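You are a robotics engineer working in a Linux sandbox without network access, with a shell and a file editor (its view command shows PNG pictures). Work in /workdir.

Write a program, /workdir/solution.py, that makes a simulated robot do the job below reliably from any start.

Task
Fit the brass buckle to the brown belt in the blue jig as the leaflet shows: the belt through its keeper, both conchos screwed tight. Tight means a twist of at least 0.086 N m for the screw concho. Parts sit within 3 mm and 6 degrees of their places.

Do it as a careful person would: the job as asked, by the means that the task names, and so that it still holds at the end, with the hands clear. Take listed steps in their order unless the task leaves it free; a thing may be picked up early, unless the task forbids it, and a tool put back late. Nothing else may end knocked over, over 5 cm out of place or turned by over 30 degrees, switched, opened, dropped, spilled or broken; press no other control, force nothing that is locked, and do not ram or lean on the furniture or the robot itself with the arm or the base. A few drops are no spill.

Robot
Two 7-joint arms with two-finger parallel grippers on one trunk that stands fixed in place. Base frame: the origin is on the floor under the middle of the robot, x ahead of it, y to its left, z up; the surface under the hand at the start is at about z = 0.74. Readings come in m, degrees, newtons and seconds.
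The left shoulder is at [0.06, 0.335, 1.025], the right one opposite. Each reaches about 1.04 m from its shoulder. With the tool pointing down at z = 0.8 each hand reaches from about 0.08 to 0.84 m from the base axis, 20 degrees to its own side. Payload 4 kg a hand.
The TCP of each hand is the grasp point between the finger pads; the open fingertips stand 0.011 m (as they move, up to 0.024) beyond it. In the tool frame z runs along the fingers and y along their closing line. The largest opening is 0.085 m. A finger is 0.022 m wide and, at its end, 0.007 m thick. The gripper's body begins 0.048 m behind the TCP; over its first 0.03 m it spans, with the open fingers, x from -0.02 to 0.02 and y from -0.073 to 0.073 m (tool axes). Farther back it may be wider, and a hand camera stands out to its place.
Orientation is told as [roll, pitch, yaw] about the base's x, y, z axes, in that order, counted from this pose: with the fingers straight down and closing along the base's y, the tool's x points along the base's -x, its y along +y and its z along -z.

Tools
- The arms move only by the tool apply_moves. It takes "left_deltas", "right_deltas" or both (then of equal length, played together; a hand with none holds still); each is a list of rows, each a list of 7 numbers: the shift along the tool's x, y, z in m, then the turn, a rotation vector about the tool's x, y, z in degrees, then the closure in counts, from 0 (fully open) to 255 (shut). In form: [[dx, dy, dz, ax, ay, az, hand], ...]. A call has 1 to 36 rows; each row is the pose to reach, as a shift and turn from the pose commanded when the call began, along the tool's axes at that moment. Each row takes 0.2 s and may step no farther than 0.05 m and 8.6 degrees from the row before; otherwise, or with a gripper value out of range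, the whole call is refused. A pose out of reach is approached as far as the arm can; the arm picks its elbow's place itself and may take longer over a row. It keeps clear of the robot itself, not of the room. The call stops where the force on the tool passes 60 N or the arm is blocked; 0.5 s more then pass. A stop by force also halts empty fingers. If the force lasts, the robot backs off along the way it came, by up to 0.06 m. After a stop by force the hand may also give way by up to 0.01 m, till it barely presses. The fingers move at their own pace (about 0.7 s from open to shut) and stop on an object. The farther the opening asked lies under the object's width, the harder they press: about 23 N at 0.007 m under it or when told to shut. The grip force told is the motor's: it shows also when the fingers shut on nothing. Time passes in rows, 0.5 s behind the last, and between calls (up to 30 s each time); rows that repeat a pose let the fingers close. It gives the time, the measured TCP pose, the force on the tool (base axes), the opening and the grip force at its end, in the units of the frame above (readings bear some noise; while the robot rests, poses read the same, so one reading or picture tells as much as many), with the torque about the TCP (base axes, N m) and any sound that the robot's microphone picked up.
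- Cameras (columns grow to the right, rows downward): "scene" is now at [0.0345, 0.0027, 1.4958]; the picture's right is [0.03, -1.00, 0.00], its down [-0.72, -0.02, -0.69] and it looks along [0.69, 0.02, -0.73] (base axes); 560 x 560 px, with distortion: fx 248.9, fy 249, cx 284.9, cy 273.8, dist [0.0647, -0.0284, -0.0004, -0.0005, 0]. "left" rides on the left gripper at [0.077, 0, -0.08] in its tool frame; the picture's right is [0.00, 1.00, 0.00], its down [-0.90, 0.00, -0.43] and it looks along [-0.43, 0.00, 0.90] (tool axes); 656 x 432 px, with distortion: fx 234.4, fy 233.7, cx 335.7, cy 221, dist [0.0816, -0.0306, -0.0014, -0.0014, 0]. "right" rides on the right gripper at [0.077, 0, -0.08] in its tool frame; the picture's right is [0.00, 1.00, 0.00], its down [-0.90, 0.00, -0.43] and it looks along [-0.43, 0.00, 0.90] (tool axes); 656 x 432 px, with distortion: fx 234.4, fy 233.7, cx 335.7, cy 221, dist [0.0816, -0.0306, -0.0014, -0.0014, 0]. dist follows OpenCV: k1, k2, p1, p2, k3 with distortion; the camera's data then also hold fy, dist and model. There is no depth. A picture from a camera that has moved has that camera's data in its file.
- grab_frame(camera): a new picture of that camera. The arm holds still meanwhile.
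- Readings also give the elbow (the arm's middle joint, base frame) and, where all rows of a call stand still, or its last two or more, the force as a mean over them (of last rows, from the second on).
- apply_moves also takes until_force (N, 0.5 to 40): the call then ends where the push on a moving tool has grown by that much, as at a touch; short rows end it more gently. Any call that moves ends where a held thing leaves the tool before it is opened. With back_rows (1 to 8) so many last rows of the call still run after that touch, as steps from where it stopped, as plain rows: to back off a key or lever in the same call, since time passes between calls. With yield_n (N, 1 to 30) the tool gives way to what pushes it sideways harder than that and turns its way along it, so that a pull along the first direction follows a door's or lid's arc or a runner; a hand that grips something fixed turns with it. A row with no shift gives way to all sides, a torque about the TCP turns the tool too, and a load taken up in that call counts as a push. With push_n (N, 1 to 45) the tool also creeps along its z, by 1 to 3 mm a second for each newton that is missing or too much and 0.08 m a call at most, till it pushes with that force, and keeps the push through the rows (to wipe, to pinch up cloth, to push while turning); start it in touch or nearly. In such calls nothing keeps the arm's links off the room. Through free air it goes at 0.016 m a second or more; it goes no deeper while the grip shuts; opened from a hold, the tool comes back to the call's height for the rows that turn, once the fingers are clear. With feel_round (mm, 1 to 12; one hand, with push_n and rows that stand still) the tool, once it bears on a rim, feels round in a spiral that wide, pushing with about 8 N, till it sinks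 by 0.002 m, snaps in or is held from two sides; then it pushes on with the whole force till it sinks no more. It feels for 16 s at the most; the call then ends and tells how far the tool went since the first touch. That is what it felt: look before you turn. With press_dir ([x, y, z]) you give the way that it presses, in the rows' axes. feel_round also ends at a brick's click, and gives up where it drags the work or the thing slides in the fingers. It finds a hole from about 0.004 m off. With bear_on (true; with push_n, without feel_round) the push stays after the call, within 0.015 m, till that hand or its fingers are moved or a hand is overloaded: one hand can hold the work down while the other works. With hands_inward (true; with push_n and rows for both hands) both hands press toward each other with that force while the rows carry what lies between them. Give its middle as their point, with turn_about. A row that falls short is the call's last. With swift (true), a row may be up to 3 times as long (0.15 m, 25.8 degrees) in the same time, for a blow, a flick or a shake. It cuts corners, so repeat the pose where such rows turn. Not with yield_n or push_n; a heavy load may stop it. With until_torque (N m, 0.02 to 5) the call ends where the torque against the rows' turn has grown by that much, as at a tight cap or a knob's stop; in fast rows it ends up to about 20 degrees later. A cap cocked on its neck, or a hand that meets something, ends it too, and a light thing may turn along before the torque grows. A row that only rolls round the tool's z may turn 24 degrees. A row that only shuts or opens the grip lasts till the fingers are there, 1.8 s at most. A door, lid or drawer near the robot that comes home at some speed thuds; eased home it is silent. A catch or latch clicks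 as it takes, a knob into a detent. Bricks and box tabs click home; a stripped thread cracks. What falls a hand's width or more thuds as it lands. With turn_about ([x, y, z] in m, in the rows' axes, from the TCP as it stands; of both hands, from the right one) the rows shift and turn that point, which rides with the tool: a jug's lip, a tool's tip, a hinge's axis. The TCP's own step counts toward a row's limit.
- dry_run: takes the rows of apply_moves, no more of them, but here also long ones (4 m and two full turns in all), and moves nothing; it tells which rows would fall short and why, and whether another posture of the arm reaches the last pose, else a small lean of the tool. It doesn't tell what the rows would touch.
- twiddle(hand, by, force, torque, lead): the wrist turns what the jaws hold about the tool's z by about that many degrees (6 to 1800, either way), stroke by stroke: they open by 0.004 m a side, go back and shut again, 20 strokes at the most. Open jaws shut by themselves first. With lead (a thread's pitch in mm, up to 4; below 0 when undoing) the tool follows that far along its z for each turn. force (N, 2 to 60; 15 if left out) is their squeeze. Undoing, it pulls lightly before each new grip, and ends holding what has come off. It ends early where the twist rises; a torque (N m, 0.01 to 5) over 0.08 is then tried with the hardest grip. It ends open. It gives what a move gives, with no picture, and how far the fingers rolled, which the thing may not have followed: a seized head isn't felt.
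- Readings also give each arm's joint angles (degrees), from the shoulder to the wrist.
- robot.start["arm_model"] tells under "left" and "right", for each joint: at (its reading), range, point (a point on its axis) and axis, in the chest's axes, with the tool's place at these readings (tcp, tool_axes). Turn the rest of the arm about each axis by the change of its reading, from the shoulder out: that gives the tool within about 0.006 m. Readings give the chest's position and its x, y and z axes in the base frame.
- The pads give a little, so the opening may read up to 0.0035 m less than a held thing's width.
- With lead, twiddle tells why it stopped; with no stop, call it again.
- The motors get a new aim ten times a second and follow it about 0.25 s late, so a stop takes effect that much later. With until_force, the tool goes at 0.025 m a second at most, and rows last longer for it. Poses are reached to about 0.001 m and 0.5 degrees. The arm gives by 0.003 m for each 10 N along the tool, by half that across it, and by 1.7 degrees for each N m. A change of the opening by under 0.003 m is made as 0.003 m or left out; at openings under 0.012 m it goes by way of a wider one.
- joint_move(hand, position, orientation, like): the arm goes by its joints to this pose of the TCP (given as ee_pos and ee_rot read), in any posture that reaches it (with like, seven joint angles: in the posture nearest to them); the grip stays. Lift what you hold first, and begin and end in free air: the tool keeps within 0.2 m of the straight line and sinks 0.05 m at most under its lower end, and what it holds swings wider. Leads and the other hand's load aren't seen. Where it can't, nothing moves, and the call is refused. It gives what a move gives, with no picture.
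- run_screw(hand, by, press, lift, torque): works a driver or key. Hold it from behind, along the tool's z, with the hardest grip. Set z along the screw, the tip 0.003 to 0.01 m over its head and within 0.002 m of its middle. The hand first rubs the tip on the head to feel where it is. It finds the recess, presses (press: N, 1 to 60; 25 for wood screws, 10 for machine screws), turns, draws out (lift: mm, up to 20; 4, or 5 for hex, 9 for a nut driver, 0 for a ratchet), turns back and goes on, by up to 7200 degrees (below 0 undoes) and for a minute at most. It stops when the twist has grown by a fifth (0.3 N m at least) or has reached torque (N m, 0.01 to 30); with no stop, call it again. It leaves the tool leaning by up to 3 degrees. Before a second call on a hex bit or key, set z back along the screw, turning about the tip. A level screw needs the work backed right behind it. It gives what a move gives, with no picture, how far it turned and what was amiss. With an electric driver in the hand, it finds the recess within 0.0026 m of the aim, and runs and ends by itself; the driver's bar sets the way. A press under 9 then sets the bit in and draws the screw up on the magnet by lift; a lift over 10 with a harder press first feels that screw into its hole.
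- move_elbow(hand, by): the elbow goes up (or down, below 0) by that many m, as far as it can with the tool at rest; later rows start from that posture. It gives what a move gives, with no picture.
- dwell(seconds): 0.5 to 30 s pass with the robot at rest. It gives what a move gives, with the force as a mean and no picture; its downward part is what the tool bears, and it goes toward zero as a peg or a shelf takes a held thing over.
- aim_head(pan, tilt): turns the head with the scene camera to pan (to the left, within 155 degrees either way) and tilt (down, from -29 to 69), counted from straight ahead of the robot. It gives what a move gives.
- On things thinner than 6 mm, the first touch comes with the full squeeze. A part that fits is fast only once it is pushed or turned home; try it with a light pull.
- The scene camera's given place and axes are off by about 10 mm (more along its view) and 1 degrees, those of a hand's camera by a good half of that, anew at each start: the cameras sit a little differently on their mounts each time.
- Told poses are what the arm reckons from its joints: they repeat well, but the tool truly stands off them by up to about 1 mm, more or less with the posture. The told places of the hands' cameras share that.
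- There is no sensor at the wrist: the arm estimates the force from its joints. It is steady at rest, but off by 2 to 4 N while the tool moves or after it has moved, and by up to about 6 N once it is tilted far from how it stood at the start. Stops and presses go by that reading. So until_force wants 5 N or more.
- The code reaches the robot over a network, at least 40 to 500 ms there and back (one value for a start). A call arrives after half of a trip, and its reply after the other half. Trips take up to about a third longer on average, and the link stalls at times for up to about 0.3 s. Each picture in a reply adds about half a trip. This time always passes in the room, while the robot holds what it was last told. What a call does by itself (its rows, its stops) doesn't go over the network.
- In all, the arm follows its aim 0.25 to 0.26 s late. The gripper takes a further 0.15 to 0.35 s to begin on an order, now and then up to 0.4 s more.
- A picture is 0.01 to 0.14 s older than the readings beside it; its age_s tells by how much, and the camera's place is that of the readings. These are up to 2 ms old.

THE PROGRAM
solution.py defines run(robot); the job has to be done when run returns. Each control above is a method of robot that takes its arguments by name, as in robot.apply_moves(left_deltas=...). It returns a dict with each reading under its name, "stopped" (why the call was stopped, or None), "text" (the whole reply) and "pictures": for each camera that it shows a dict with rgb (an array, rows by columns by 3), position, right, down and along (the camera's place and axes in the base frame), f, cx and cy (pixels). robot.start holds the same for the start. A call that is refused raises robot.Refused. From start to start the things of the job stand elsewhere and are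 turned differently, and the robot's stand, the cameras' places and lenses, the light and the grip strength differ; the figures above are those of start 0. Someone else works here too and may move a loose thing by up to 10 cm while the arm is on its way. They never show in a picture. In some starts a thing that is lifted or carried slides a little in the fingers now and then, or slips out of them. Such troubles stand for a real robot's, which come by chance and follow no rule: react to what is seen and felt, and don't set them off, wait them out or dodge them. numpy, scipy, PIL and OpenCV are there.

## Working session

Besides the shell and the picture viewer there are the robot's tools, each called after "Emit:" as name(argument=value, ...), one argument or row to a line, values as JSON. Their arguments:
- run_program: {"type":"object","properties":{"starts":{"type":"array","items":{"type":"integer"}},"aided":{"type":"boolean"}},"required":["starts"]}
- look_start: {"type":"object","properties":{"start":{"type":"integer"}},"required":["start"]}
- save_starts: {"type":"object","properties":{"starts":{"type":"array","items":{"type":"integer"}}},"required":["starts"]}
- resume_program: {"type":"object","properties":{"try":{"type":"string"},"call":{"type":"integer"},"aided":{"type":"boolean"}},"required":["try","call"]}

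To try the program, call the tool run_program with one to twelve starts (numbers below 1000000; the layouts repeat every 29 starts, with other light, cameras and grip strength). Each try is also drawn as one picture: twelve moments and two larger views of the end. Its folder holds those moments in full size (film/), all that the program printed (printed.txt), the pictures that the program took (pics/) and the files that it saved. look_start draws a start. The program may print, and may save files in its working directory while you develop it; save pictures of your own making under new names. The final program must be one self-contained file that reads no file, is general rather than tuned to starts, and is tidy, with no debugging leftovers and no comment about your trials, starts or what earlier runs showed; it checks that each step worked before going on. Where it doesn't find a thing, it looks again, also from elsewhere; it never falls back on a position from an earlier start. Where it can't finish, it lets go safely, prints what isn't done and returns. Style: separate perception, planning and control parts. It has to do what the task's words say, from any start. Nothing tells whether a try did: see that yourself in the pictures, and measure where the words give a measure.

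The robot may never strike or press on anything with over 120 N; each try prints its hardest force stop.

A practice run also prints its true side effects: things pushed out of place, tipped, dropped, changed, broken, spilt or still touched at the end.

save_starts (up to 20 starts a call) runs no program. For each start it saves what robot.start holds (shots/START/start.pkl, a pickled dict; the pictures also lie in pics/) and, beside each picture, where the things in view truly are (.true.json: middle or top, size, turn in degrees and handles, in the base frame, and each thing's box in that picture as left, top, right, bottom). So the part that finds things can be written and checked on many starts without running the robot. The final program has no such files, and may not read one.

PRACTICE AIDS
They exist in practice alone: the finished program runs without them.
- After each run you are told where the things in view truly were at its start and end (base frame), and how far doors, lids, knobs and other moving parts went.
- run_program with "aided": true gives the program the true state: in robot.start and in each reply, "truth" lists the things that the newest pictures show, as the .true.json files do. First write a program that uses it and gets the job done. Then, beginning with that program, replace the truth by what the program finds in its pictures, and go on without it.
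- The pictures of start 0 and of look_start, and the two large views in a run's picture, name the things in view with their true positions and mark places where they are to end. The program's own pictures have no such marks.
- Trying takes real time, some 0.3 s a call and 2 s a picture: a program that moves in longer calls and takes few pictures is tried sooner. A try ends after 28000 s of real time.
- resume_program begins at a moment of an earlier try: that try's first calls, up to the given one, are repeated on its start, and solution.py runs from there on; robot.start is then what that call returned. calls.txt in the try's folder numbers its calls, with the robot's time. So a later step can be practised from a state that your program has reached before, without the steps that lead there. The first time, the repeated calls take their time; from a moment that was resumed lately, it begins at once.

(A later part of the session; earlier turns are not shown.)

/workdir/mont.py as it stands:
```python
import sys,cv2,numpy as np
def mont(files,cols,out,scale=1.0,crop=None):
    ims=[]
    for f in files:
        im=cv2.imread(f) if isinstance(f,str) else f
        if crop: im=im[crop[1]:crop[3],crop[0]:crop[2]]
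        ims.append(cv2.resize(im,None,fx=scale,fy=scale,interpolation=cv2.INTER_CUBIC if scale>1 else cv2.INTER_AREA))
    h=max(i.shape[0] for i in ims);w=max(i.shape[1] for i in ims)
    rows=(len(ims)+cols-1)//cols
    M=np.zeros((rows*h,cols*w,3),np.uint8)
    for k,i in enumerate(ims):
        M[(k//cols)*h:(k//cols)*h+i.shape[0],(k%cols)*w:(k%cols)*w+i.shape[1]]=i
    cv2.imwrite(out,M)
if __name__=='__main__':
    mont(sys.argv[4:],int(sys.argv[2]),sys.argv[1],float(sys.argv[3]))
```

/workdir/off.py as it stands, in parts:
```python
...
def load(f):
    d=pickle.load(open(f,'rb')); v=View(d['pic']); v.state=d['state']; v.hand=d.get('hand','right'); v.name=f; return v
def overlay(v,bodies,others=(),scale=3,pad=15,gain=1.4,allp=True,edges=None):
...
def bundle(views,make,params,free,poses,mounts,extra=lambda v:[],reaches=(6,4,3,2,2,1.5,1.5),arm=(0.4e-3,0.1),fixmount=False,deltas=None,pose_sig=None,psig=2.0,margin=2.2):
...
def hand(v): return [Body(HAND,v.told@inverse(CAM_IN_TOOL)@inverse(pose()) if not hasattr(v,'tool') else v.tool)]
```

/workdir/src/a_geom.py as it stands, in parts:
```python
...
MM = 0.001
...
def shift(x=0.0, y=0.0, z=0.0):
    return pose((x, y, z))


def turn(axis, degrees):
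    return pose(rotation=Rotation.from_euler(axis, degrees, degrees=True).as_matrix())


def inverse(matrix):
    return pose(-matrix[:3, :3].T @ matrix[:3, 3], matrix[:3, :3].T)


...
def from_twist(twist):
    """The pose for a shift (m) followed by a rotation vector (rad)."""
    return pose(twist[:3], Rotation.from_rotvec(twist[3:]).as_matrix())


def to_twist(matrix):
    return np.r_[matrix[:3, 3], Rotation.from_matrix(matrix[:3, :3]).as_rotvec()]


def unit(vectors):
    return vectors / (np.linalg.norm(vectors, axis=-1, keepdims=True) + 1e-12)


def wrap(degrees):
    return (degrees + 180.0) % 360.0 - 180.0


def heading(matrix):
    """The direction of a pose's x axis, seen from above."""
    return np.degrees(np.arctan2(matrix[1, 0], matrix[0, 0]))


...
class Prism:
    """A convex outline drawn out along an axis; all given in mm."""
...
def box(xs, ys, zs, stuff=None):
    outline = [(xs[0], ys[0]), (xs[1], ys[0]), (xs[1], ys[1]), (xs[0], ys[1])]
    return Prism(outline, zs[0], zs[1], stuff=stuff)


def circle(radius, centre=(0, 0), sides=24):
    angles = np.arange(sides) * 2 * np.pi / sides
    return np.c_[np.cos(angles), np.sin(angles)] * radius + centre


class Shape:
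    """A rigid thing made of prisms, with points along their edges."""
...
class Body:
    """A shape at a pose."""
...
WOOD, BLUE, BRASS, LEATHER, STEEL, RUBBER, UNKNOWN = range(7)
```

View /workdir/v/m.png

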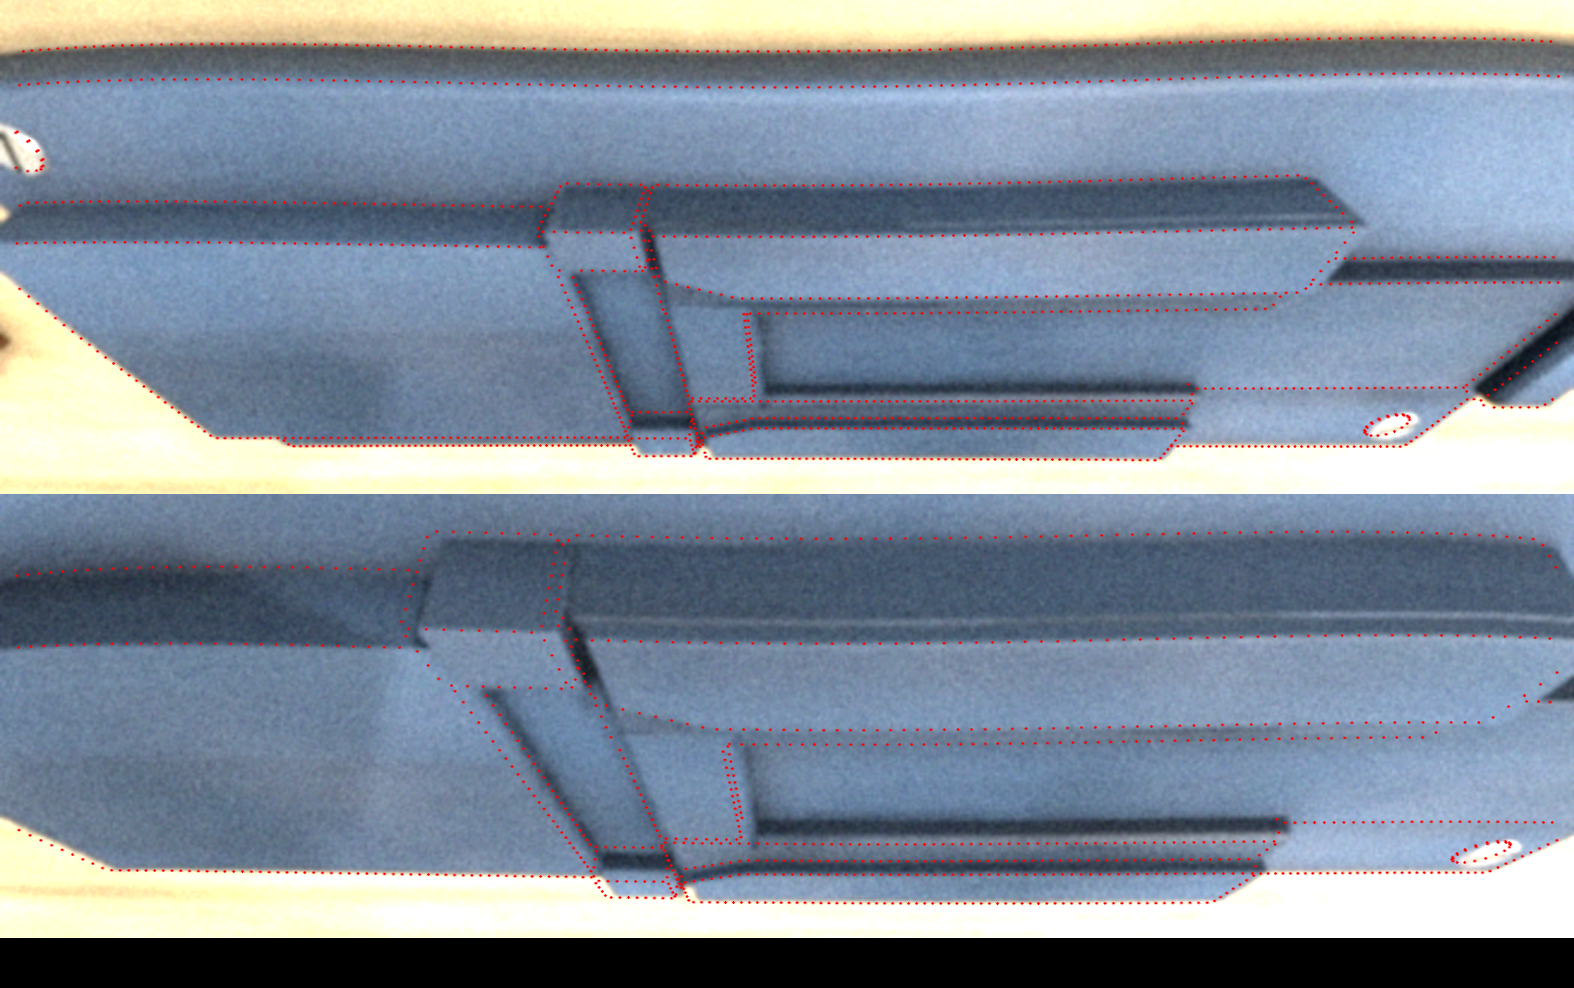

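```bash
cd /workdir; cat > fitparts.py <<'E'
from off import *
import fitjig
def buckle(p):
    g=type('P',(),p)
    pr=[box((g.h,g.t),(-g.tw,g.tw),(0,g.tz)), box((g.h-g.hb,g.h),(-g.w,g.w),(0,g.z)),
        Prism([(g.f,-g.w+g.c),(g.f,g.w-g.c),(g.f+g.c,g.w),(g.f+g.fb,g.w),(g.f+g.fb,-g.w),(g.f+g.c,-g.w)],0,g.z),
        box((g.f-1,g.h-g.hb),(-g.pw,g.pw),(g.z,g.z+3))]
    for s in (1,-1): pr.append(box((g.f+g.fb,g.h-g.hb),(s*(g.w-g.sb),s*g.w),(0,g.z)))
    for x in (g.x1,g.x2): pr.append(Prism(circle(g.hr,(x,0),10),g.tz,g.tz+0.05,stuff=RUBBER))
    return Shape(BRASS,pr,spacing=1e-3)
PB=dict(h=-18,t=68,tw=11,tz=4,hb=6,w=23,z=9,f=-68,c=3,fb=6,sb=6,pw=1.5,x1=8,x2=52,hr=2.7)
def keeper(p):
    g=type('P',(),p)
    pr=[box((-g.l,g.l),(-g.w,g.w),(0,g.b)),box((-g.l,g.l),(-g.w,g.w),(g.z-g.t,g.z))]
    for s in (1,-1): pr.append(box((-g.l,g.l),(s*g.i,s*g.w),(g.b,g.z-g.t)))
    return Shape(BRASS,pr,spacing=0.7e-3)
PK=dict(l=6,w=19.5,b=2,t=2,z=14.5,i=17.5)
def belt(p):
    g=type('P',(),p)
    pr=[Prism([(g.t,-g.w+g.c),(g.t,g.w-g.c),(g.t+g.cl,g.w),(g.x,g.w),(g.x,-g.w),(g.t+g.cl,-g.w)],0,g.z),
        Prism(circle(g.r,(g.x,g.cz),48),-g.cw,g.cw,'y')]
    for x in (g.x1,g.x2): pr.append(Prism(circle(g.hr,(x,0),10),g.z,g.z+0.05,stuff=RUBBER))
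    return Shape(LEATHER,pr,spacing=1.5e-3)
PS=dict(t=-99.5,w=16,c=3,cl=3,x=66.5,z=4,r=33,cz=33,cw=16,x1=-75,x2=-31,hr=3)
if __name__=='__main__':
    P,poses,mounts=pickle.load(open('jig.pkl','rb'))
    W=[]
    for f in sorted(glob.glob('runs/005_start1/snap_j*.pkl')): v=load(f); v.key='1l'; v.pkey='1l'; W.append(v)
    P=dict(fitjig.P); poses['1l']=shift(0.655,0.1015,0.74)@turn('z',-90)
    bundle(W,fitjig.make,P,[],poses,mounts,extra=hand,reaches=(6,6,6,6,3,3,3,2))
    pickle.dump((P,poses,mounts),open('jig.pkl','wb'))
    def vs(pat,key,pkey):
        out=[]
        for f in sorted(glob.glob(pat)): v=load(f); v.key=key; v.pkey=pkey; out.append(v)
        return out
    ims=[]
    V=vs('runs/005_start1/snap_u*.pkl','1l','a')+vs('runs/003_start0/snap_belt.pkl','0r','b')+vs('runs/004_start0/snap_k0[01].pkl','0r','b')
    ps={'a':shift(0.51,0.246,0.74)@turn('z',137),'b':shift(0.561,0.2,0.74)@turn('z',-167)}
    bundle(V,buckle,PB,[k for k in PB if k!='t'],ps,mounts,extra=hand,fixmount=True,reaches=(8,8,6,6,4,3,3,2,2,1.5),pose_sig=[.01,.01,.0005,1e-6,1e-6,.1])
    ims+=[overlay(V[i],[Body(buckle(PB),ps[V[i].pkey])],hand(V[i]),scale=2.5) for i in (1,7)]
    V=vs('runs/005_start1/snap_k*.pkl','1l','a')
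    ps={'a':shift(0.571,0.377,0.74)@turn('z',123)}
    bundle(V,keeper,PK,list(PK),ps,mounts,extra=hand,fixmount=True,reaches=(6,6,4,3,3,2,2,1.5),pose_sig=[.01,.01,.0005,1e-6,1e-6,.1])
    ims+=[overlay(V[i],[Body(keeper(PK),ps[V[i].pkey])],hand(V[i]),scale=5) for i in (1,5)]
    V=vs('runs/004_start0/snap_b0*.pkl','0r','a')+vs('runs/003_start0/snap_belt.pkl','0r','a')
    ps={'a':shift(0.511,-0.033,0.74)@turn('z',-110)}
    bundle(V,belt,PS,[k for k in PS if k!='t'],ps,mounts,extra=hand,fixmount=True,reaches=(8,8,6,6,4,3,3,2,2,1.5),pose_sig=[.01,.01,.0005,1e-6,1e-6,.1])
    ims+=[overlay(V[i],[Body(belt(PS),ps[V[i].pkey])],hand(V[i]),scale=2) for i in (0,3)]
    mont(ims,2,'v/m.png')
E
time python3 fitparts.py | grep -v median
```

```text
mount 1l [-8.04 -3.85  2.41] [ 0.12  -0.383 -0.02 ]
pose 1l [0.6553 0.1006 0.74  ] -90.09 0.0
h=-18.72(0.17)  tw=9.94(0.03)  tz=3.58(0.06)  hb=5.11(0.08)  w=22.66(0.05)  z=8.28(0.05)  f=-68.11(0.23)  c=4.96(0.11)  fb=5.26(0.07)  sb=5.30(0.05)  pw=1.36(0.04)  x1=10.02(0.15)  x2=53.93(0.11)  hr=2.73(0.05)
mount 0r [3.03 0.86 5.8 ] [ 0.583 -0.215  0.085]
mount 1l [-8.04 -3.85  2.41] [ 0.12  -0.383 -0.02 ]
pose a [0.5102 0.2462 0.7401] 136.68 0.0
pose b [0.5598 0.1999 0.7395] -167.1 0.0
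l=5.90(0.04)  w=19.03(0.05)  b=2.30(0.12)  t=1.70(0.09)  z=14.11(0.11)  i=17.01(0.16)
mount 1l [-8.04 -3.85  2.41] [ 0.12  -0.383 -0.02 ]
pose a [0.5715 0.3763 0.7397] 122.6 0.0
w=16.15(0.07)  c=3.14(0.50)  cl=3.10(0.46)  x=67.04(0.52)  z=2.95(0.70)  r=31.61(0.15)  cz=34.32(0.58)  cw=15.85(0.08)  x1=-71.84(0.18)  x2=-27.85(0.29)  hr=3.57(0.07)
mount 0r [3.03 0.86 5.8 ] [ 0.583 -0.215  0.085]
pose a [ 0.5102 -0.0328  0.7401] -110.3 0.0
real	0m20.643s
user	0m32.029s
sys	0m1.203s
```

View /workdir/v/m.png

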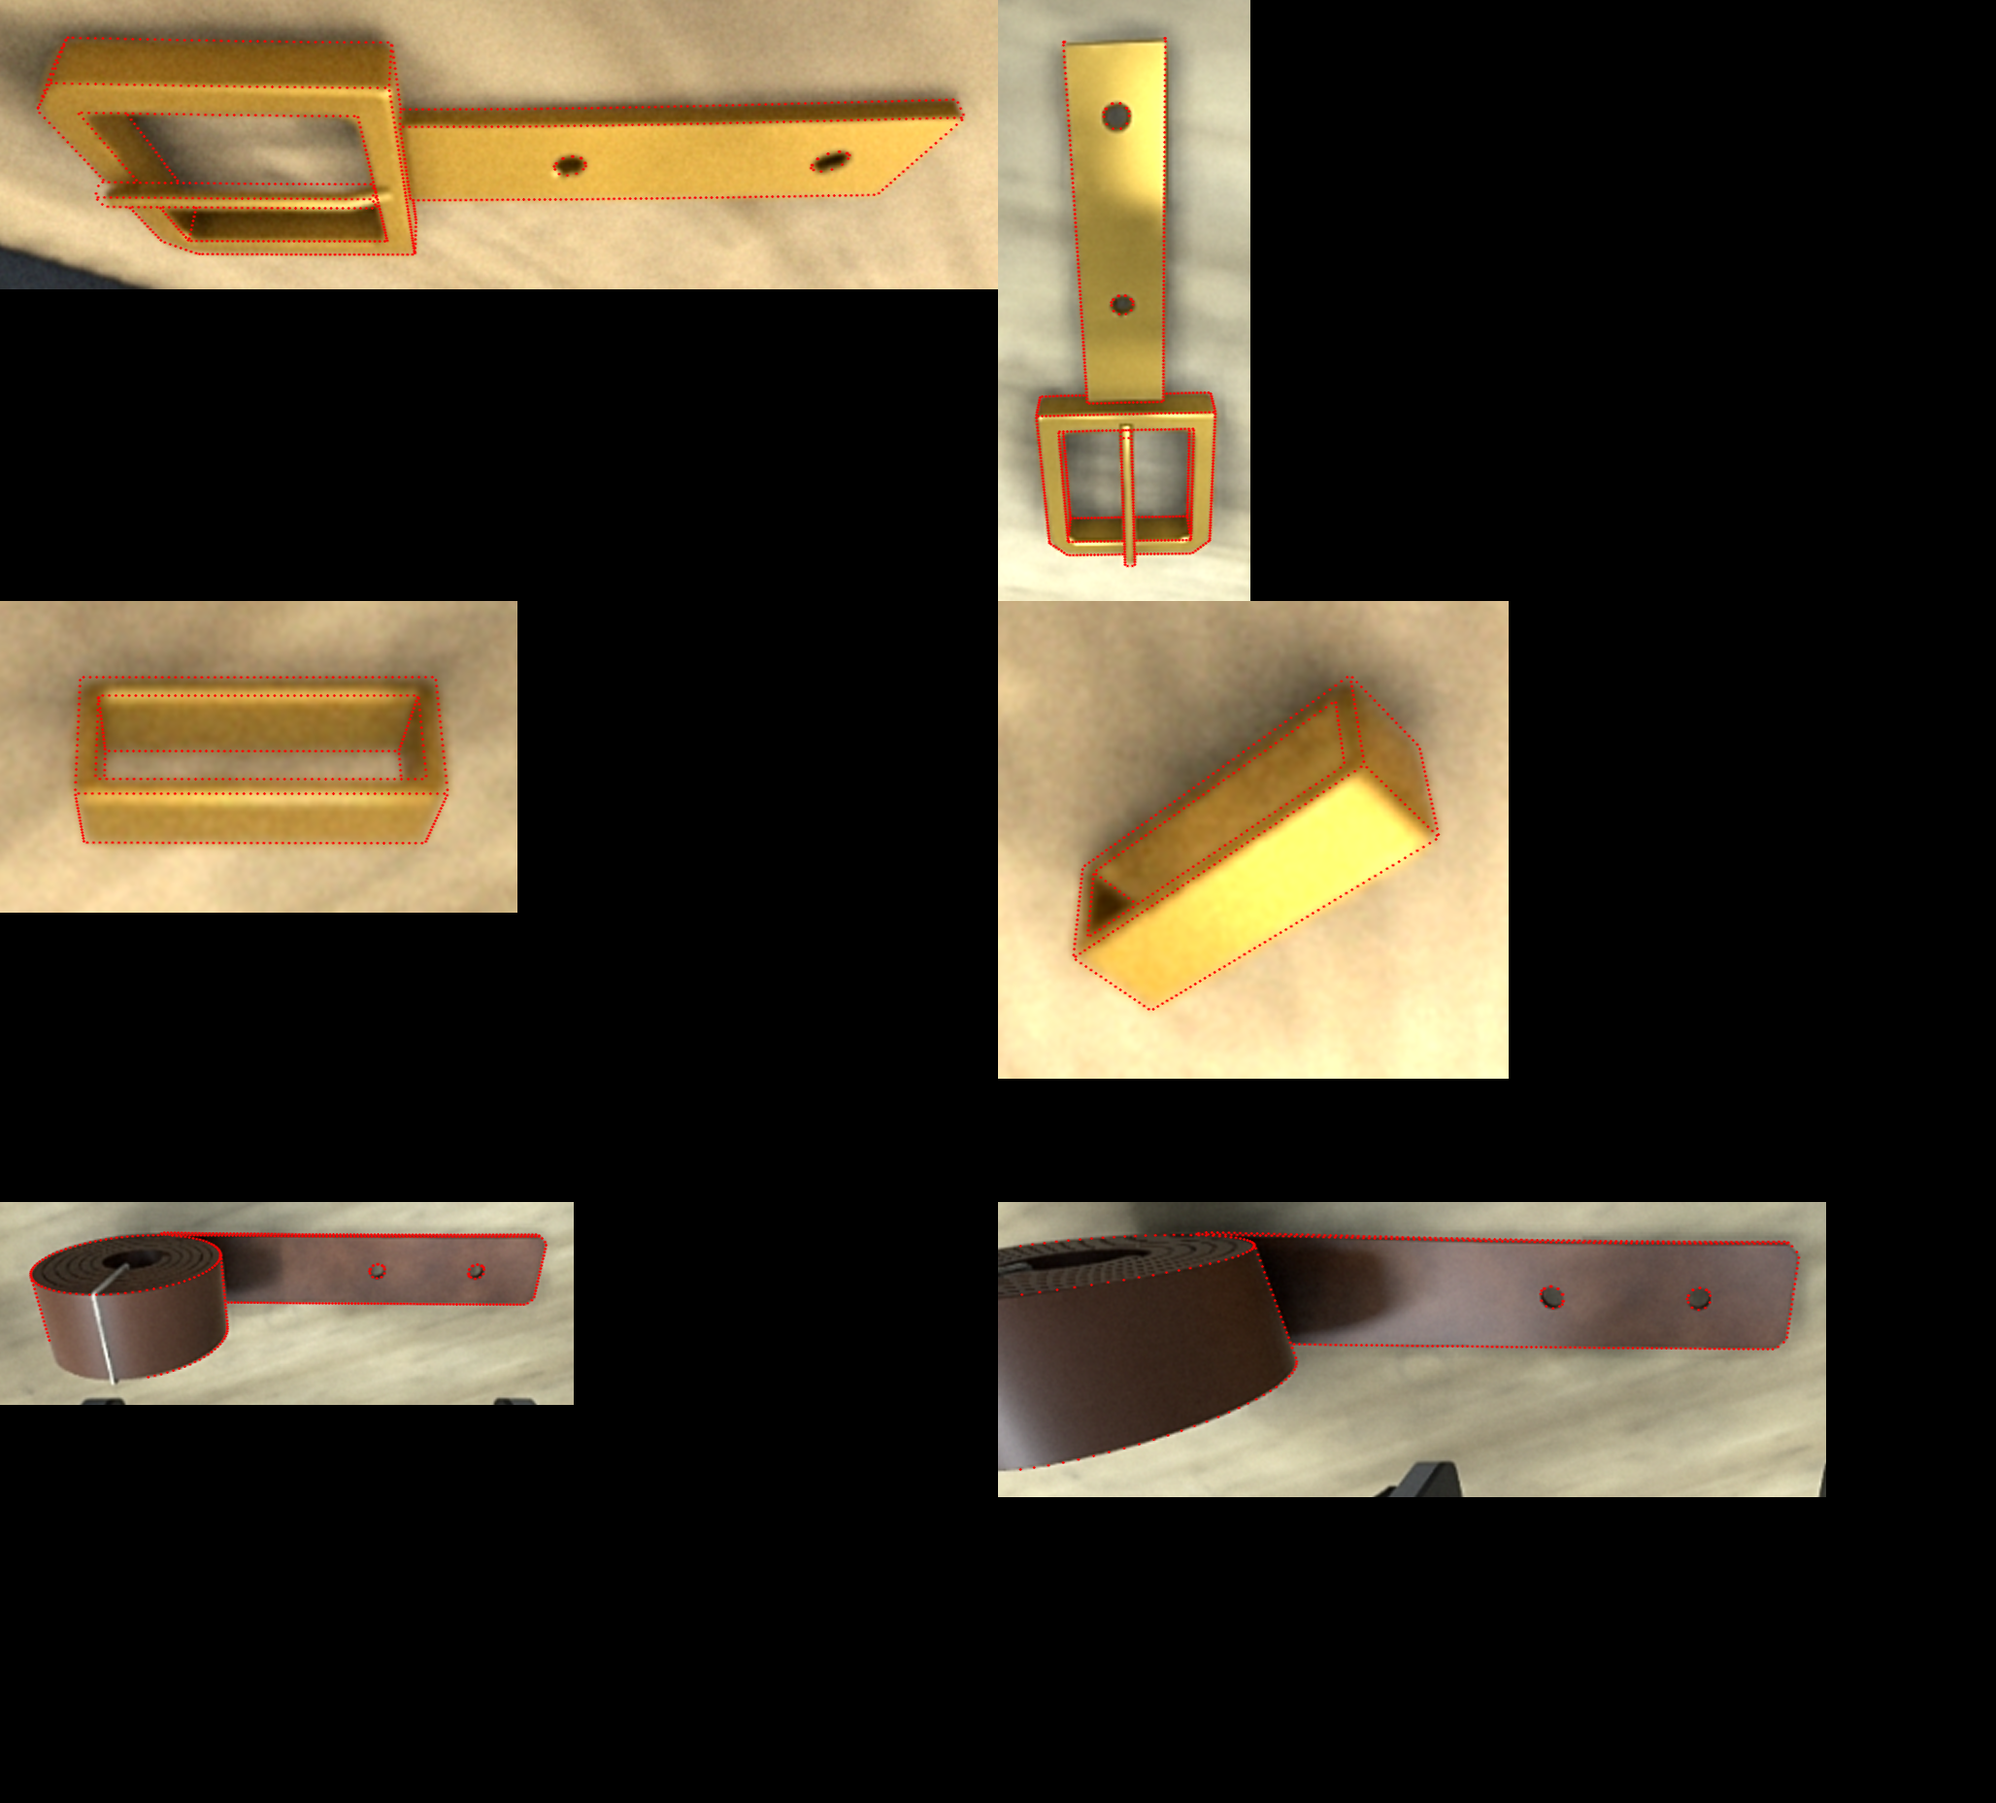

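```bash
cd /workdir; cat > src/e_arm.py <<'E'


# ============================================================== control: one arm

DOWN = np.diag([-1.0, 1.0, -1.0])
FULL_OPENING = 85 * MM


class Trouble(Exception):
    """A step did not work."""


def tip_length(opening):
    """How far the fingertips stand beyond the TCP: they swing forward as they shut."""
    return np.sqrt((57.1 * MM) ** 2 - (opening / 2 - 5.5 * MM) ** 2) - 32.5 * MM


def split_rotation(rotation):
    """A tool's rotation as a lean (a level rotation vector) after a yaw."""
    axis = np.cross([0.0, 0.0, -1.0], rotation[:, 2])
    lean = unit(axis) * np.arctan2(np.linalg.norm(axis), -rotation[2, 2])
    return lean, heading(Rotation.from_rotvec(-lean).as_matrix() @ rotation @ DOWN)


def join_rotation(lean, yaw):
    return Rotation.from_rotvec(lean).as_matrix() @ turn("z", yaw)[:3, :3] @ DOWN


def path(start, goal, stride, swing, long_way=False):
    """Poses along a straight line, at most a stride (m) and a swing (degrees) apart."""
    (lean_a, yaw_a), (lean_b, yaw_b) = split_rotation(start[:3, :3]), split_rotation(goal[:3, :3])
    spin = wrap(yaw_b - yaw_a)
    if long_way:
        spin -= np.copysign(360.0, spin)
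    span = goal[:3, 3] - start[:3, 3]
    angle = abs(spin) + np.degrees(np.linalg.norm(lean_b - lean_a))
    count = max(1, int(np.ceil(max(np.linalg.norm(span) / stride, angle / swing))))
    return [pose(start[:3, 3] + share * span, join_rotation(lean_a + share * (lean_b - lean_a), yaw_a + share * spin))
            for share in np.arange(1, count + 1) / count]
E
cat > lib1.py <<'E'
import pickle
class XArm:
    def __init__(s,robot,side,st):
        s.r=robot;s.side=side;s.st=st; s.aim=s.pose; s.grip=int(np.clip(round((0.085-s.opening)/0.085*255),0,255))
        if s.get('gripper_force')>3: s.grip=255
    def get(s,k): return s.st['last'][s.side+'_'+k]
    @property
    def pose(s): return pose(s.get('ee_pos'),Rotation.from_euler('xyz',s.get('ee_rot'),degrees=True).as_matrix()@DOWN)
    @property
    def opening(s): return s.get('opening')
    def rows(s,poses,grips=None):
        out=[]
        for k,p in enumerate(poses):
            t=to_twist(inverse(s.aim)@p); out.append([*t[:3],*np.degrees(t[3:]),s.grip if grips is None else grips[k]])
        return out
    def play(s,poses,grips=None,label='',**kw):
        for i in range(0,len(poses),36):
            ch=poses[i:i+36]
            r=s.st['last']=s.r.apply_moves(**{s.side+'_deltas':s.rows(ch,None if grips is None else grips[i:i+36])},**kw)
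            s.aim=ch[-1]
            if r['stopped'] or 'push_n' in kw or 'yield_n' in kw: s.aim=s.pose; break
        if grips is not None: s.grip=grips[-1]
        s.say(label,poses[-1]); return r
    def say(s,label,goal=None):
        r=s.st['last']; goal=s.aim if goal is None else goal
        extra=[l for l in r['text'].split('\n') if not l.startswith(('left_','right_','chest','head','clock','left joints','right joints'))]
        print(f"{r['clock']:.0f} {s.side[0]} {label}",(s.pose[:3,3]*1000).round(1).tolist(),s.get('ee_rot'),'err',((s.pose[:3,3]-goal[:3,3])*1000).round(1).tolist(),'F',s.get('ft_force'),'T',s.get('ft_torque'),'o',s.opening,s.get('gripper_force'),*extra)
    def go(s,goal,stride=0.04,swing=8,hold=1,label='',grip=None,**kw):
        if grip is not None: s.grip=grip
        y0,y1=split_rotation(s.aim[:3,:3])[1],split_rotation(goal[:3,:3])[1]
        j=s.get('joint angles')[6]+wrap(y1-y0)*(1 if s.side=='right' else -1)
        return s.play(path(s.aim,goal,stride,swing,abs(j)>178)+[goal]*hold,label=label,**kw)
    def jaw(s,w,label='jaw'):
        s.grip=255 if w is None else int(np.clip(round((0.085-w)/0.085*255),0,255)); return s.play([s.aim],label=label)
    def snap(s,name):
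        r=s.st['last']=s.r.grab_frame(camera=s.side); pic=r['pictures'][s.side]
        pickle.dump(dict(pic=pic,hand=s.side,state={k:v for k,v in r.items() if k!='pictures'}),open(f'snap_{name}.pkl','wb'))
        cv2.imwrite(f'snap_{name}.png',pic['rgb'][:,:,::-1])
    def truth(s,*names):
        for t in s.st['last'].get('truth',[]):
            if any(n==t['name'][-len(n):] for n in names): print('   TRUTH',t['name'],t['centre'],t.get('yaw'),t.get('tilt'),t.get('foot_top_z'))
def arms(robot):
    st={'last':robot.start if 'left_ee_pos' in robot.start else robot.dwell(seconds=0.5)}
    return XArm(robot,'left',st),XArm(robot,'right',st)
def tool(p,yaw=0,pitch=0,roll=0): return pose(p,Rotation.from_euler('xyz',[roll,pitch,yaw],degrees=True).as_matrix()@DOWN)
def grasp(tip,width,yaw,pitch):
    "tool pose with the middle of the fingertips' edge at tip"
    return tool(np.array(tip)*MM,yaw,pitch)@shift(z=-tip_length(width))
def up(T,h): return shift(z=h)@T
E
cat > body.py <<'E'
def run(robot):
    L,R=arms(robot)
    J=shift(0.705,0.0,0.74)@turn('z',-90)
    R.go(tool([0.5,-0.35,1.0],-40))
    # fingertip heights
    L.go(tool([0.6,0.36,0.80],60))
    for w in (0.085,0.046,0.022):
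        L.jaw(w); L.go(tool([0.6,0.36,0.74+tip_length(w)+0.004],60))
        L.go(tool([0.6,0.36,0.74+tip_length(w)-0.008],60),stride=0.001,until_force=6,label=f'touch {tip_length(w):.4f}')
        L.snap(f'touch{int(w*1000)}')
        L.go(tool([0.6,0.36,0.79],60))
    B=shift(0.561,0.2,0.74)@turn('z',-167)
    G=grasp([-33,0,3.3],0.046,180,12)
    L.go(up(B@G,0.06),grip=60); L.snap('b0')
    L.go(B@G,stride=0.015); L.jaw(None); L.snap('b1')
    L.go(up(B@G,0.05),stride=0.01); L.snap('b2'); L.truth('buckle')
    P=J@shift(-0.051,0,0.019)@G
    L.go(up(P,0.03)); L.snap('b3'); L.truth('buckle')
    L.go(up(P,0.008),stride=0.01); L.snap('b4'); L.truth('buckle')
    L.go(up(P,-0.006),stride=0.001,until_force=6,label='down'); L.snap('b5'); L.truth('buckle')
    L.jaw(0.056); L.go(up(P,0.04),stride=0.01); L.snap('b6'); L.truth('buckle')
    K=shift(0.662,0.275,0.74)@turn('z',11)
    G=grasp([3,0,9.5],0.039,180,12)
    K=K@turn('z',180)
    L.go(up(K@G,0.06),grip=90); L.snap('k0')
    L.go(K@G,stride=0.015); L.jaw(None); L.snap('k1')
    L.go(up(K@G,0.05),stride=0.01); L.snap('k2'); L.truth('keeper')
    P=J@shift(0.0385,0,0.019)@G
    L.go(up(P,0.03)); L.snap('k3'); L.truth('keeper')
    L.go(up(P,0.009),stride=0.01); L.snap('k4'); L.truth('keeper')
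    L.go(up(P,-0.006),stride=0.001,until_force=6,label='down'); L.snap('k5'); L.truth('keeper')
    L.jaw(0.049); L.go(up(P,0.04),stride=0.01); L.snap('k6'); L.truth('keeper','buckle')
E
mk(){ cat src/a_geom.py src/c_view.py src/e_arm.py lib1.py body.py > solution.py; }; mk
```

```text
(no output)
```

Emit:
run_program(
  starts=[0],
  aided=true,
)

```text
start 0: the program crashed; ended at 10 s after 6 calls; force stops 0; side effects: none; picture: runs/006_start0/film.png
truly, at the start (base frame, m): brass buckle middle [0.561, 0.2, 0.744], turned -167.0 degrees; belt keeper middle [0.662, 0.275, 0.747], turned 11.0 degrees; drilled belt strap middle [0.511, -0.033, 0.773], turned -110.0 degrees; screw concho middle [0.705, -0.214, 0.758], turned -90.0 degrees; screw concho middle [0.705, -0.266, 0.758], turned -90.0 degrees; brass buckle prong middle [0.604, 0.21, 0.751], turned to -0.0 degrees (shut 0.0, open 75.0)
truly, at the end (base frame, m): brass buckle middle [0.561, 0.2, 0.744], turned -167.0 degrees; belt keeper middle [0.662, 0.275, 0.747], turned 11.0 degrees; drilled belt strap middle [0.511, -0.033, 0.773], turned -110.0 degrees; screw concho middle [0.705, -0.214, 0.758], turned -90.0 degrees; screw concho middle [0.705, -0.266, 0.758], turned -90.0 degrees; thumb nut middle [0.605, 0.475, 0.747], turned -90.0 degrees; thumb nut middle [0.605, 0.55, 0.747], turned -90.0 degrees; stop pin middle [0.68, 0.545, 0.761], turned -90.0 degrees; drive punch middle [0.77, 0.531, 0.782], turned -90.0 degrees; drive punch middle [0.77, 0.567, 0.782], turned -90.0 degrees
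truly, parts that move: brass buckle prong turns from 0 (shut) to 75 (open) degrees: -0 at the start, -0 to -0 on the way, -0 at the end
2 r  [499.9, -349.4, 999.3] [0.0, -0.1, -40.1] err [-0.1, 0.6, -0.7] F [1.3, 0.4, 1.5] T [-0.03, 0.11, -0.15] o 0.0852 0.0
5 l  [599.6, 360.6, 799.5] [0.2, 0.1, 60.1] err [-0.4, 0.6, -0.5] F [0.3, 1.4, -0.1] T [-0.06, 0.22, -0.16] o 0.0852 0.1
6 l jaw [599.8, 360.2, 800.2] [0.1, 0.0, 60.0] err [-0.2, 0.2, 0.2] F [0.2, 1.5, 0.1] T [-0.05, 0.19, -0.12] o 0.0852 0.1
7 l  [600.0, 360.0, 755.5] [0.1, 0.0, 60.0] err [0.0, 0.0, 0.5] F [0.6, 0.6, -0.2] T [0.14, 0.21, 0.0] o 0.0852 0.0
9 l touch 0.0110 [600.3, 359.9, 751.1] [0.1, 0.0, 60.0] err [0.3, -0.1, 8.1] F [0.1, 0.7, 1.2] T [0.1, 0.09, 0.01] o 0.0852 0.0 stopped in row 9 (left hand): the force on the tool changed by as much as was asked; the commanded pose now lies on the row's line, as far along as the tool got
Traceback (most recent call last):
  File "solution.py", line 401, in run
    L.go(tool([0.6,0.36,0.79],60))
    ~~~~^^^^^^^^^^^^^^^^^^^^^^^^^^
  File "solution.py", line 372, in go
    j=s.get('joint angles')[6]+wrap(y1-y0)*(1 if s.side=='right' else -1)
      ~~~~~^^^^^^^^^^^^^^^^
  File "solution.py", line 347, in get
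    def get(s,k): return s.st['last'][s.side+'_'+k]
                         ~~~~~~~~~~~~^^^^^^^^^^^^^^
KeyError: 'left_joint angles'
```

```bash
cd /workdir; cat runs/006_start0/printed.txt | cut -c1-330 | head -30;  python3 mont.py v/m.png 3 1 runs/006_start0/snap_{b1,b4,b5,b6,k1,k4,k5,k6,touch22}.png
```

```text
2 r  [499.9, -349.4, 999.3] [0.0, -0.1, -40.1] err [-0.1, 0.6, -0.7] F [1.3, 0.4, 1.5] T [-0.03, 0.11, -0.15] o 0.0852 0.0
5 l  [599.6, 360.6, 799.5] [0.2, 0.1, 60.1] err [-0.4, 0.6, -0.5] F [0.3, 1.4, -0.1] T [-0.06, 0.22, -0.16] o 0.0852 0.1
6 l jaw [599.8, 360.2, 800.2] [0.1, 0.0, 60.0] err [-0.2, 0.2, 0.2] F [0.2, 1.5, 0.1] T [-0.05, 0.19, -0.12] o 0.0852 0.1
7 l  [600.0, 360.0, 755.5] [0.1, 0.0, 60.0] err [0.0, 0.0, 0.5] F [0.6, 0.6, -0.2] T [0.14, 0.21, 0.0] o 0.0852 0.0
9 l touch 0.0110 [600.3, 359.9, 751.1] [0.1, 0.0, 60.0] err [0.3, -0.1, 8.1] F [0.1, 0.7, 1.2] T [0.1, 0.09, 0.01] o 0.0852 0.0 stopped in row 9 (left hand): the force on the tool changed by as much as was asked; the commanded pose now lies on the row's line, as far along as the tool got
Traceback (most recent call last):
  File "solution.py", line 401, in run
    L.go(tool([0.6,0.36,0.79],60))
    ~~~~^^^^^^^^^^^^^^^^^^^^^^^^^^
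  File "solution.py", line 372, in go
    j=s.get('joint angles')[6]+wrap(y1-y0)*(1 if s.side=='right' else -1)
      ~~~~~^^^^^^^^^^^^^^^^
  File "solution.py", line 347, in get
    def get(s,k): return s.st['last'][s.side+'_'+k]
                         ~~~~~~~~~~~~^^^^^^^^^^^^^^
KeyError: 'left_joint angles'[ WARN:0@0.015] global loadsave.cpp:275 findDecoder imread_('runs/006_start0/snap_b1.png'): can't open/read file: check file path/integrity
Traceback (most recent call last):
  File "/workdir/mont.py", line 15, in <module>
    mont(sys.argv[4:],int(sys.argv[2]),sys.argv[1],float(sys.argv[3]))
    ~~~~^^^^^^^^^^^^^^^^^^^^^^^^^^^^^^^^^^^^^^^^^^^^^^^^^^^^^^^^^^^^^^
  File "/workdir/mont.py", line 7, in mont
    ims.append(cv2.resize(im,None,fx=scale,fy=scale,interpolation=cv2.INTER_CUBIC if scale>1 else cv2.INTER_AREA))
               ~~~~~~~~~~^^^^^^^^^^^^^^^^^^^^^^^^^^^^^^^^^^^^^^^^^^^^^^^^^^^^^^^^^^^^^^^^^^^^^^^^^^^^^^^^^^^^^^^^
cv2.error: OpenCV(4.12.0) /io/opencv/modules/imgproc/src/resize.cpp:4208: error: (-215:Assertion failed) !ssize.empty() in function 'resize'
```

View /workdir/v/m.png

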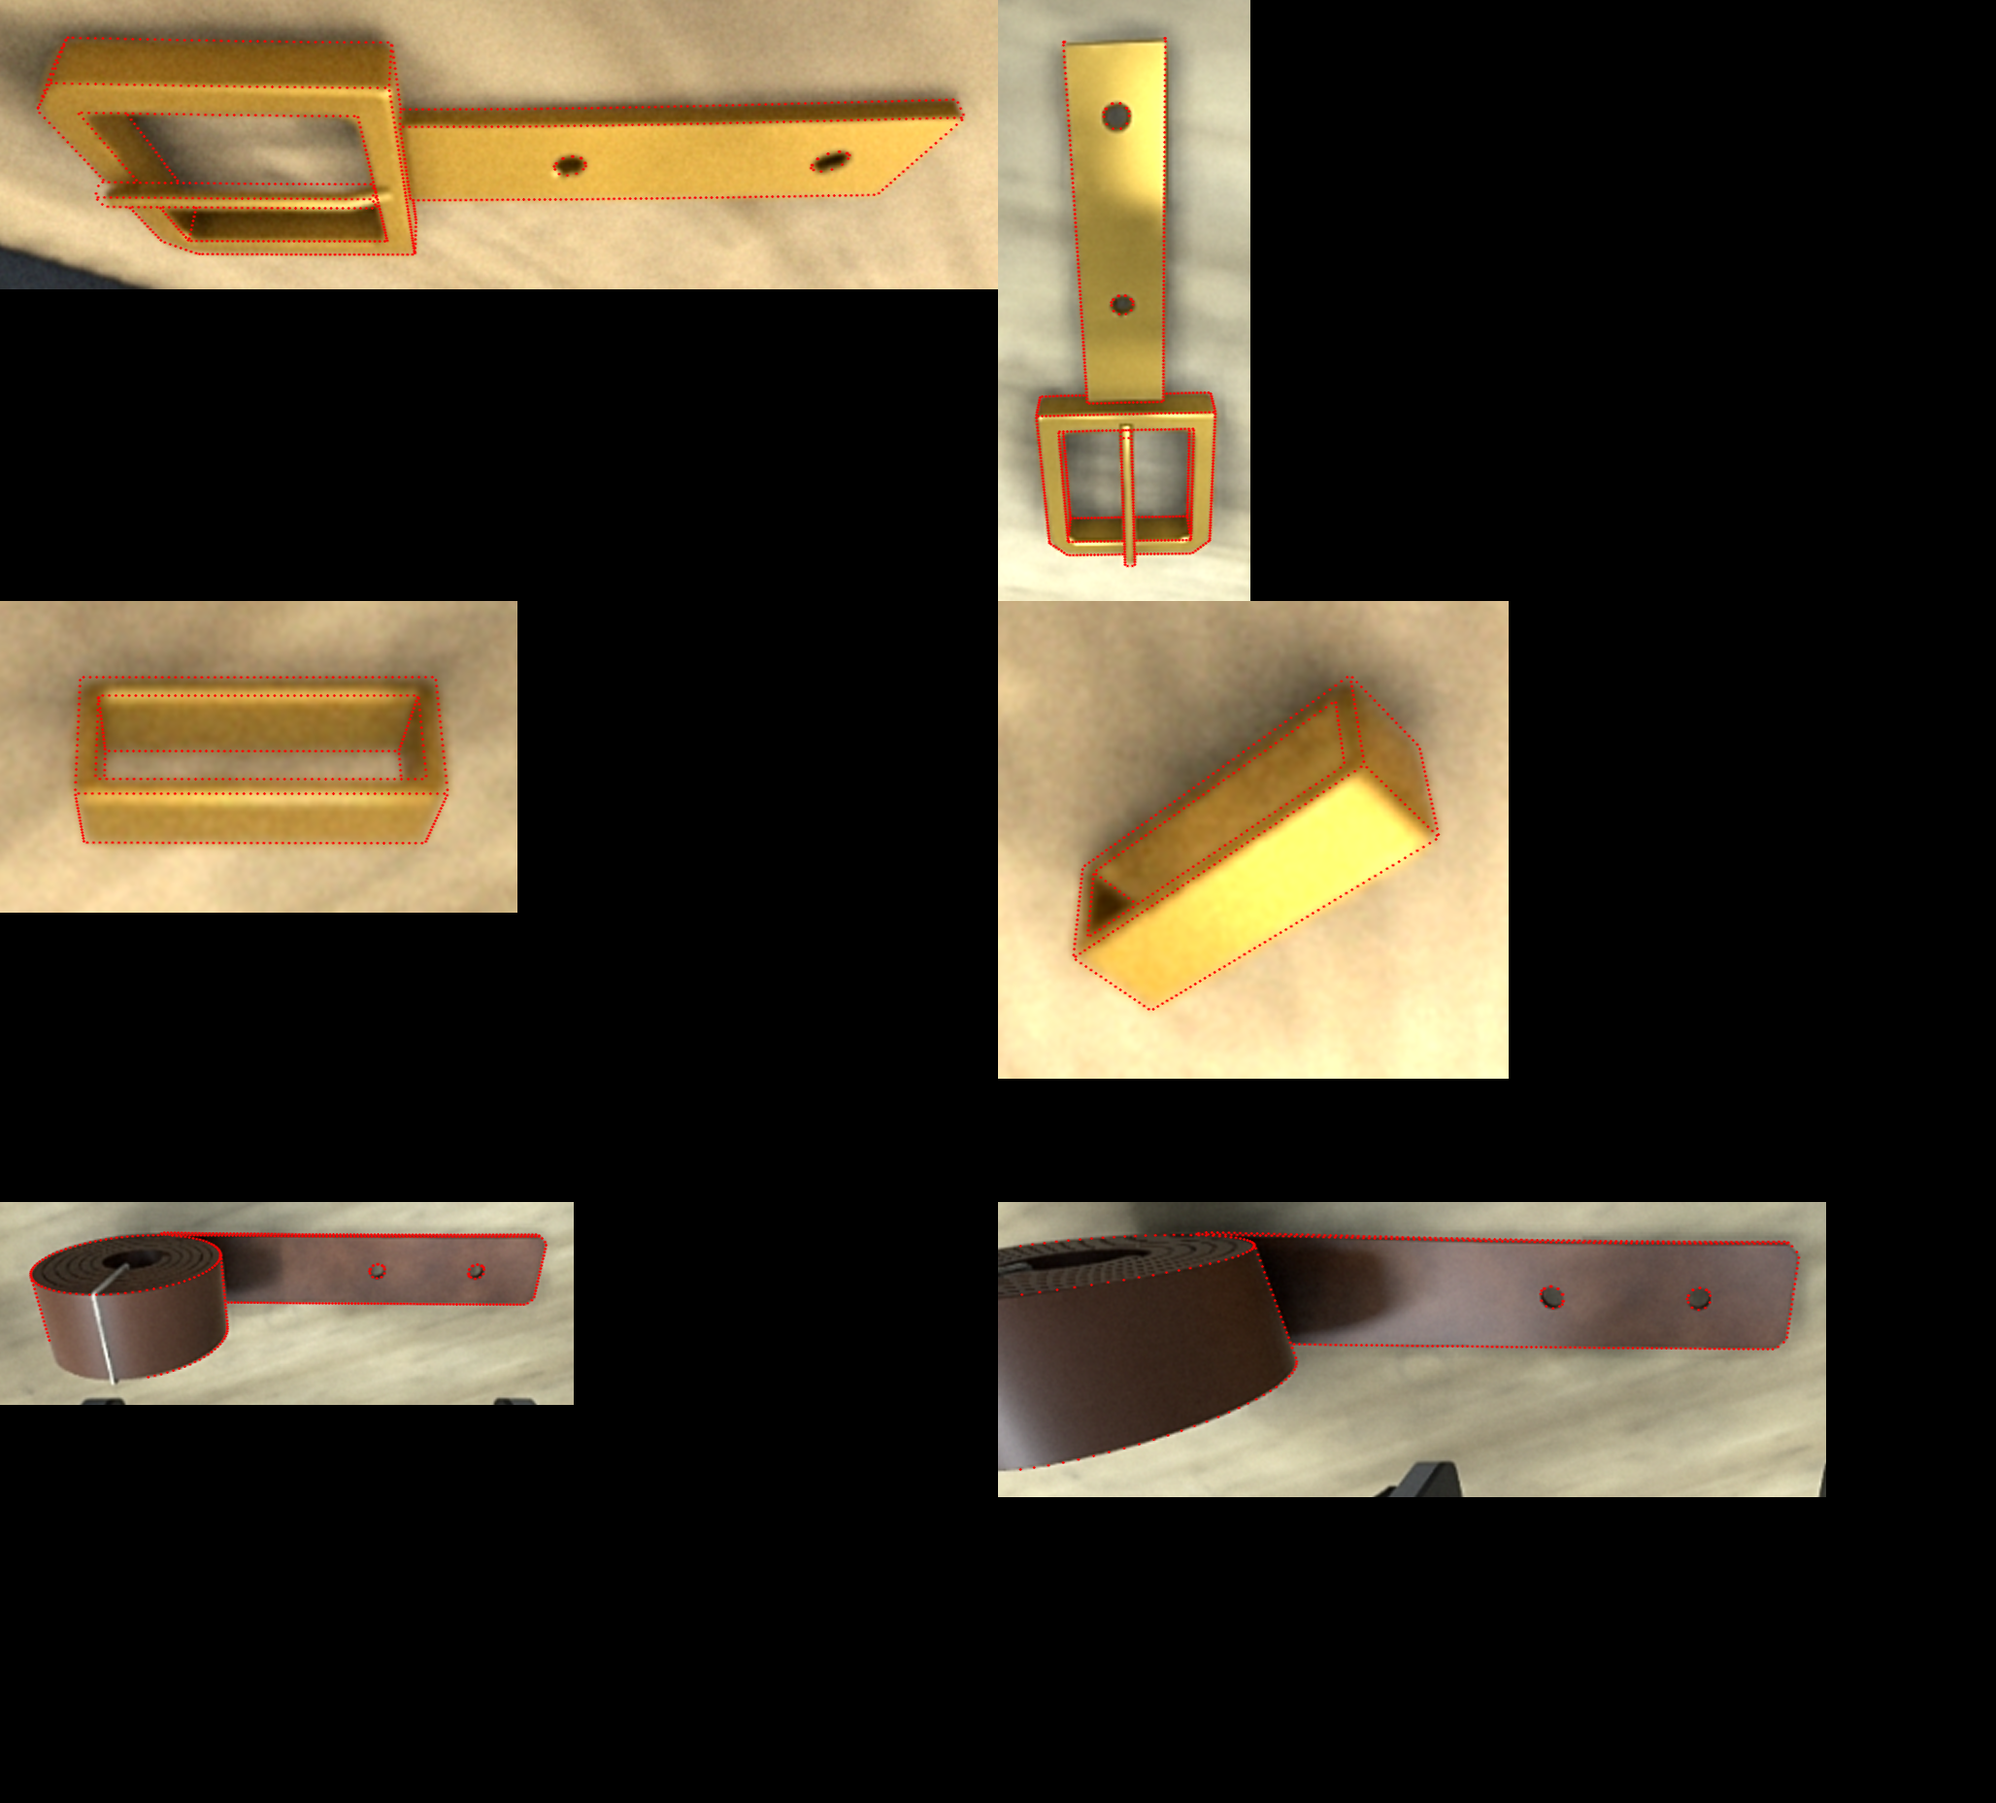

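```bash
cd /workdir; python3 - <<'E'
s=open('lib1.py').read()
s=s.replace("r=s.st['last']=s.r.grab_frame(camera=s.side);","r=s.r.grab_frame(camera=s.side); s.st['last']={**s.st['last'],**r};")
s=s.replace("if r['stopped'] or 'push_n' in kw or 'yield_n' in kw: s.aim=s.pose; break","""if r['stopped']:
                line=[old]+list(ch); best=None
                for a,b in zip(line,line[1:]):
                    d=b[:3,3]-a[:3,3]; t=np.clip((s.pose[:3,3]-a[:3,3])@d/(d@d+1e-12),0,1)
                    c=a@from_twist(t*to_twist(inverse(a)@b)); e=to_twist(inverse(c)@s.pose); e=np.linalg.norm(e[:3])+0.05*np.linalg.norm(e[3:])
                    if best is None or e<best[0]: best=(e,c)
                s.aim=best[1]; break
            if 'push_n' in kw or 'yield_n' in kw: s.aim=s.pose""")
s=s.replace("ch=poses[i:i+36]\n","ch=poses[i:i+36]; old=s.aim\n")
s=s.replace("'left joints','right joints'))]","'left joints','right joints'))]; extra=[e.replace('the force on the tool changed by as much as was asked; the commanded pose now lies on the row\\'s line, as far along as the tool got','force') for e in extra]")
s=s.replace("if 'left_ee_pos' in robot.start else","if 'left_joint angles' in robot.start else")
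open('lib1.py','w').write(s)
E
echo 'cat src/a_geom.py src/c_view.py src/e_arm.py lib1.py body.py > solution.py' > mkx.sh; sh mkx.sh; rm v/m.png
```

```text
(no output)
```

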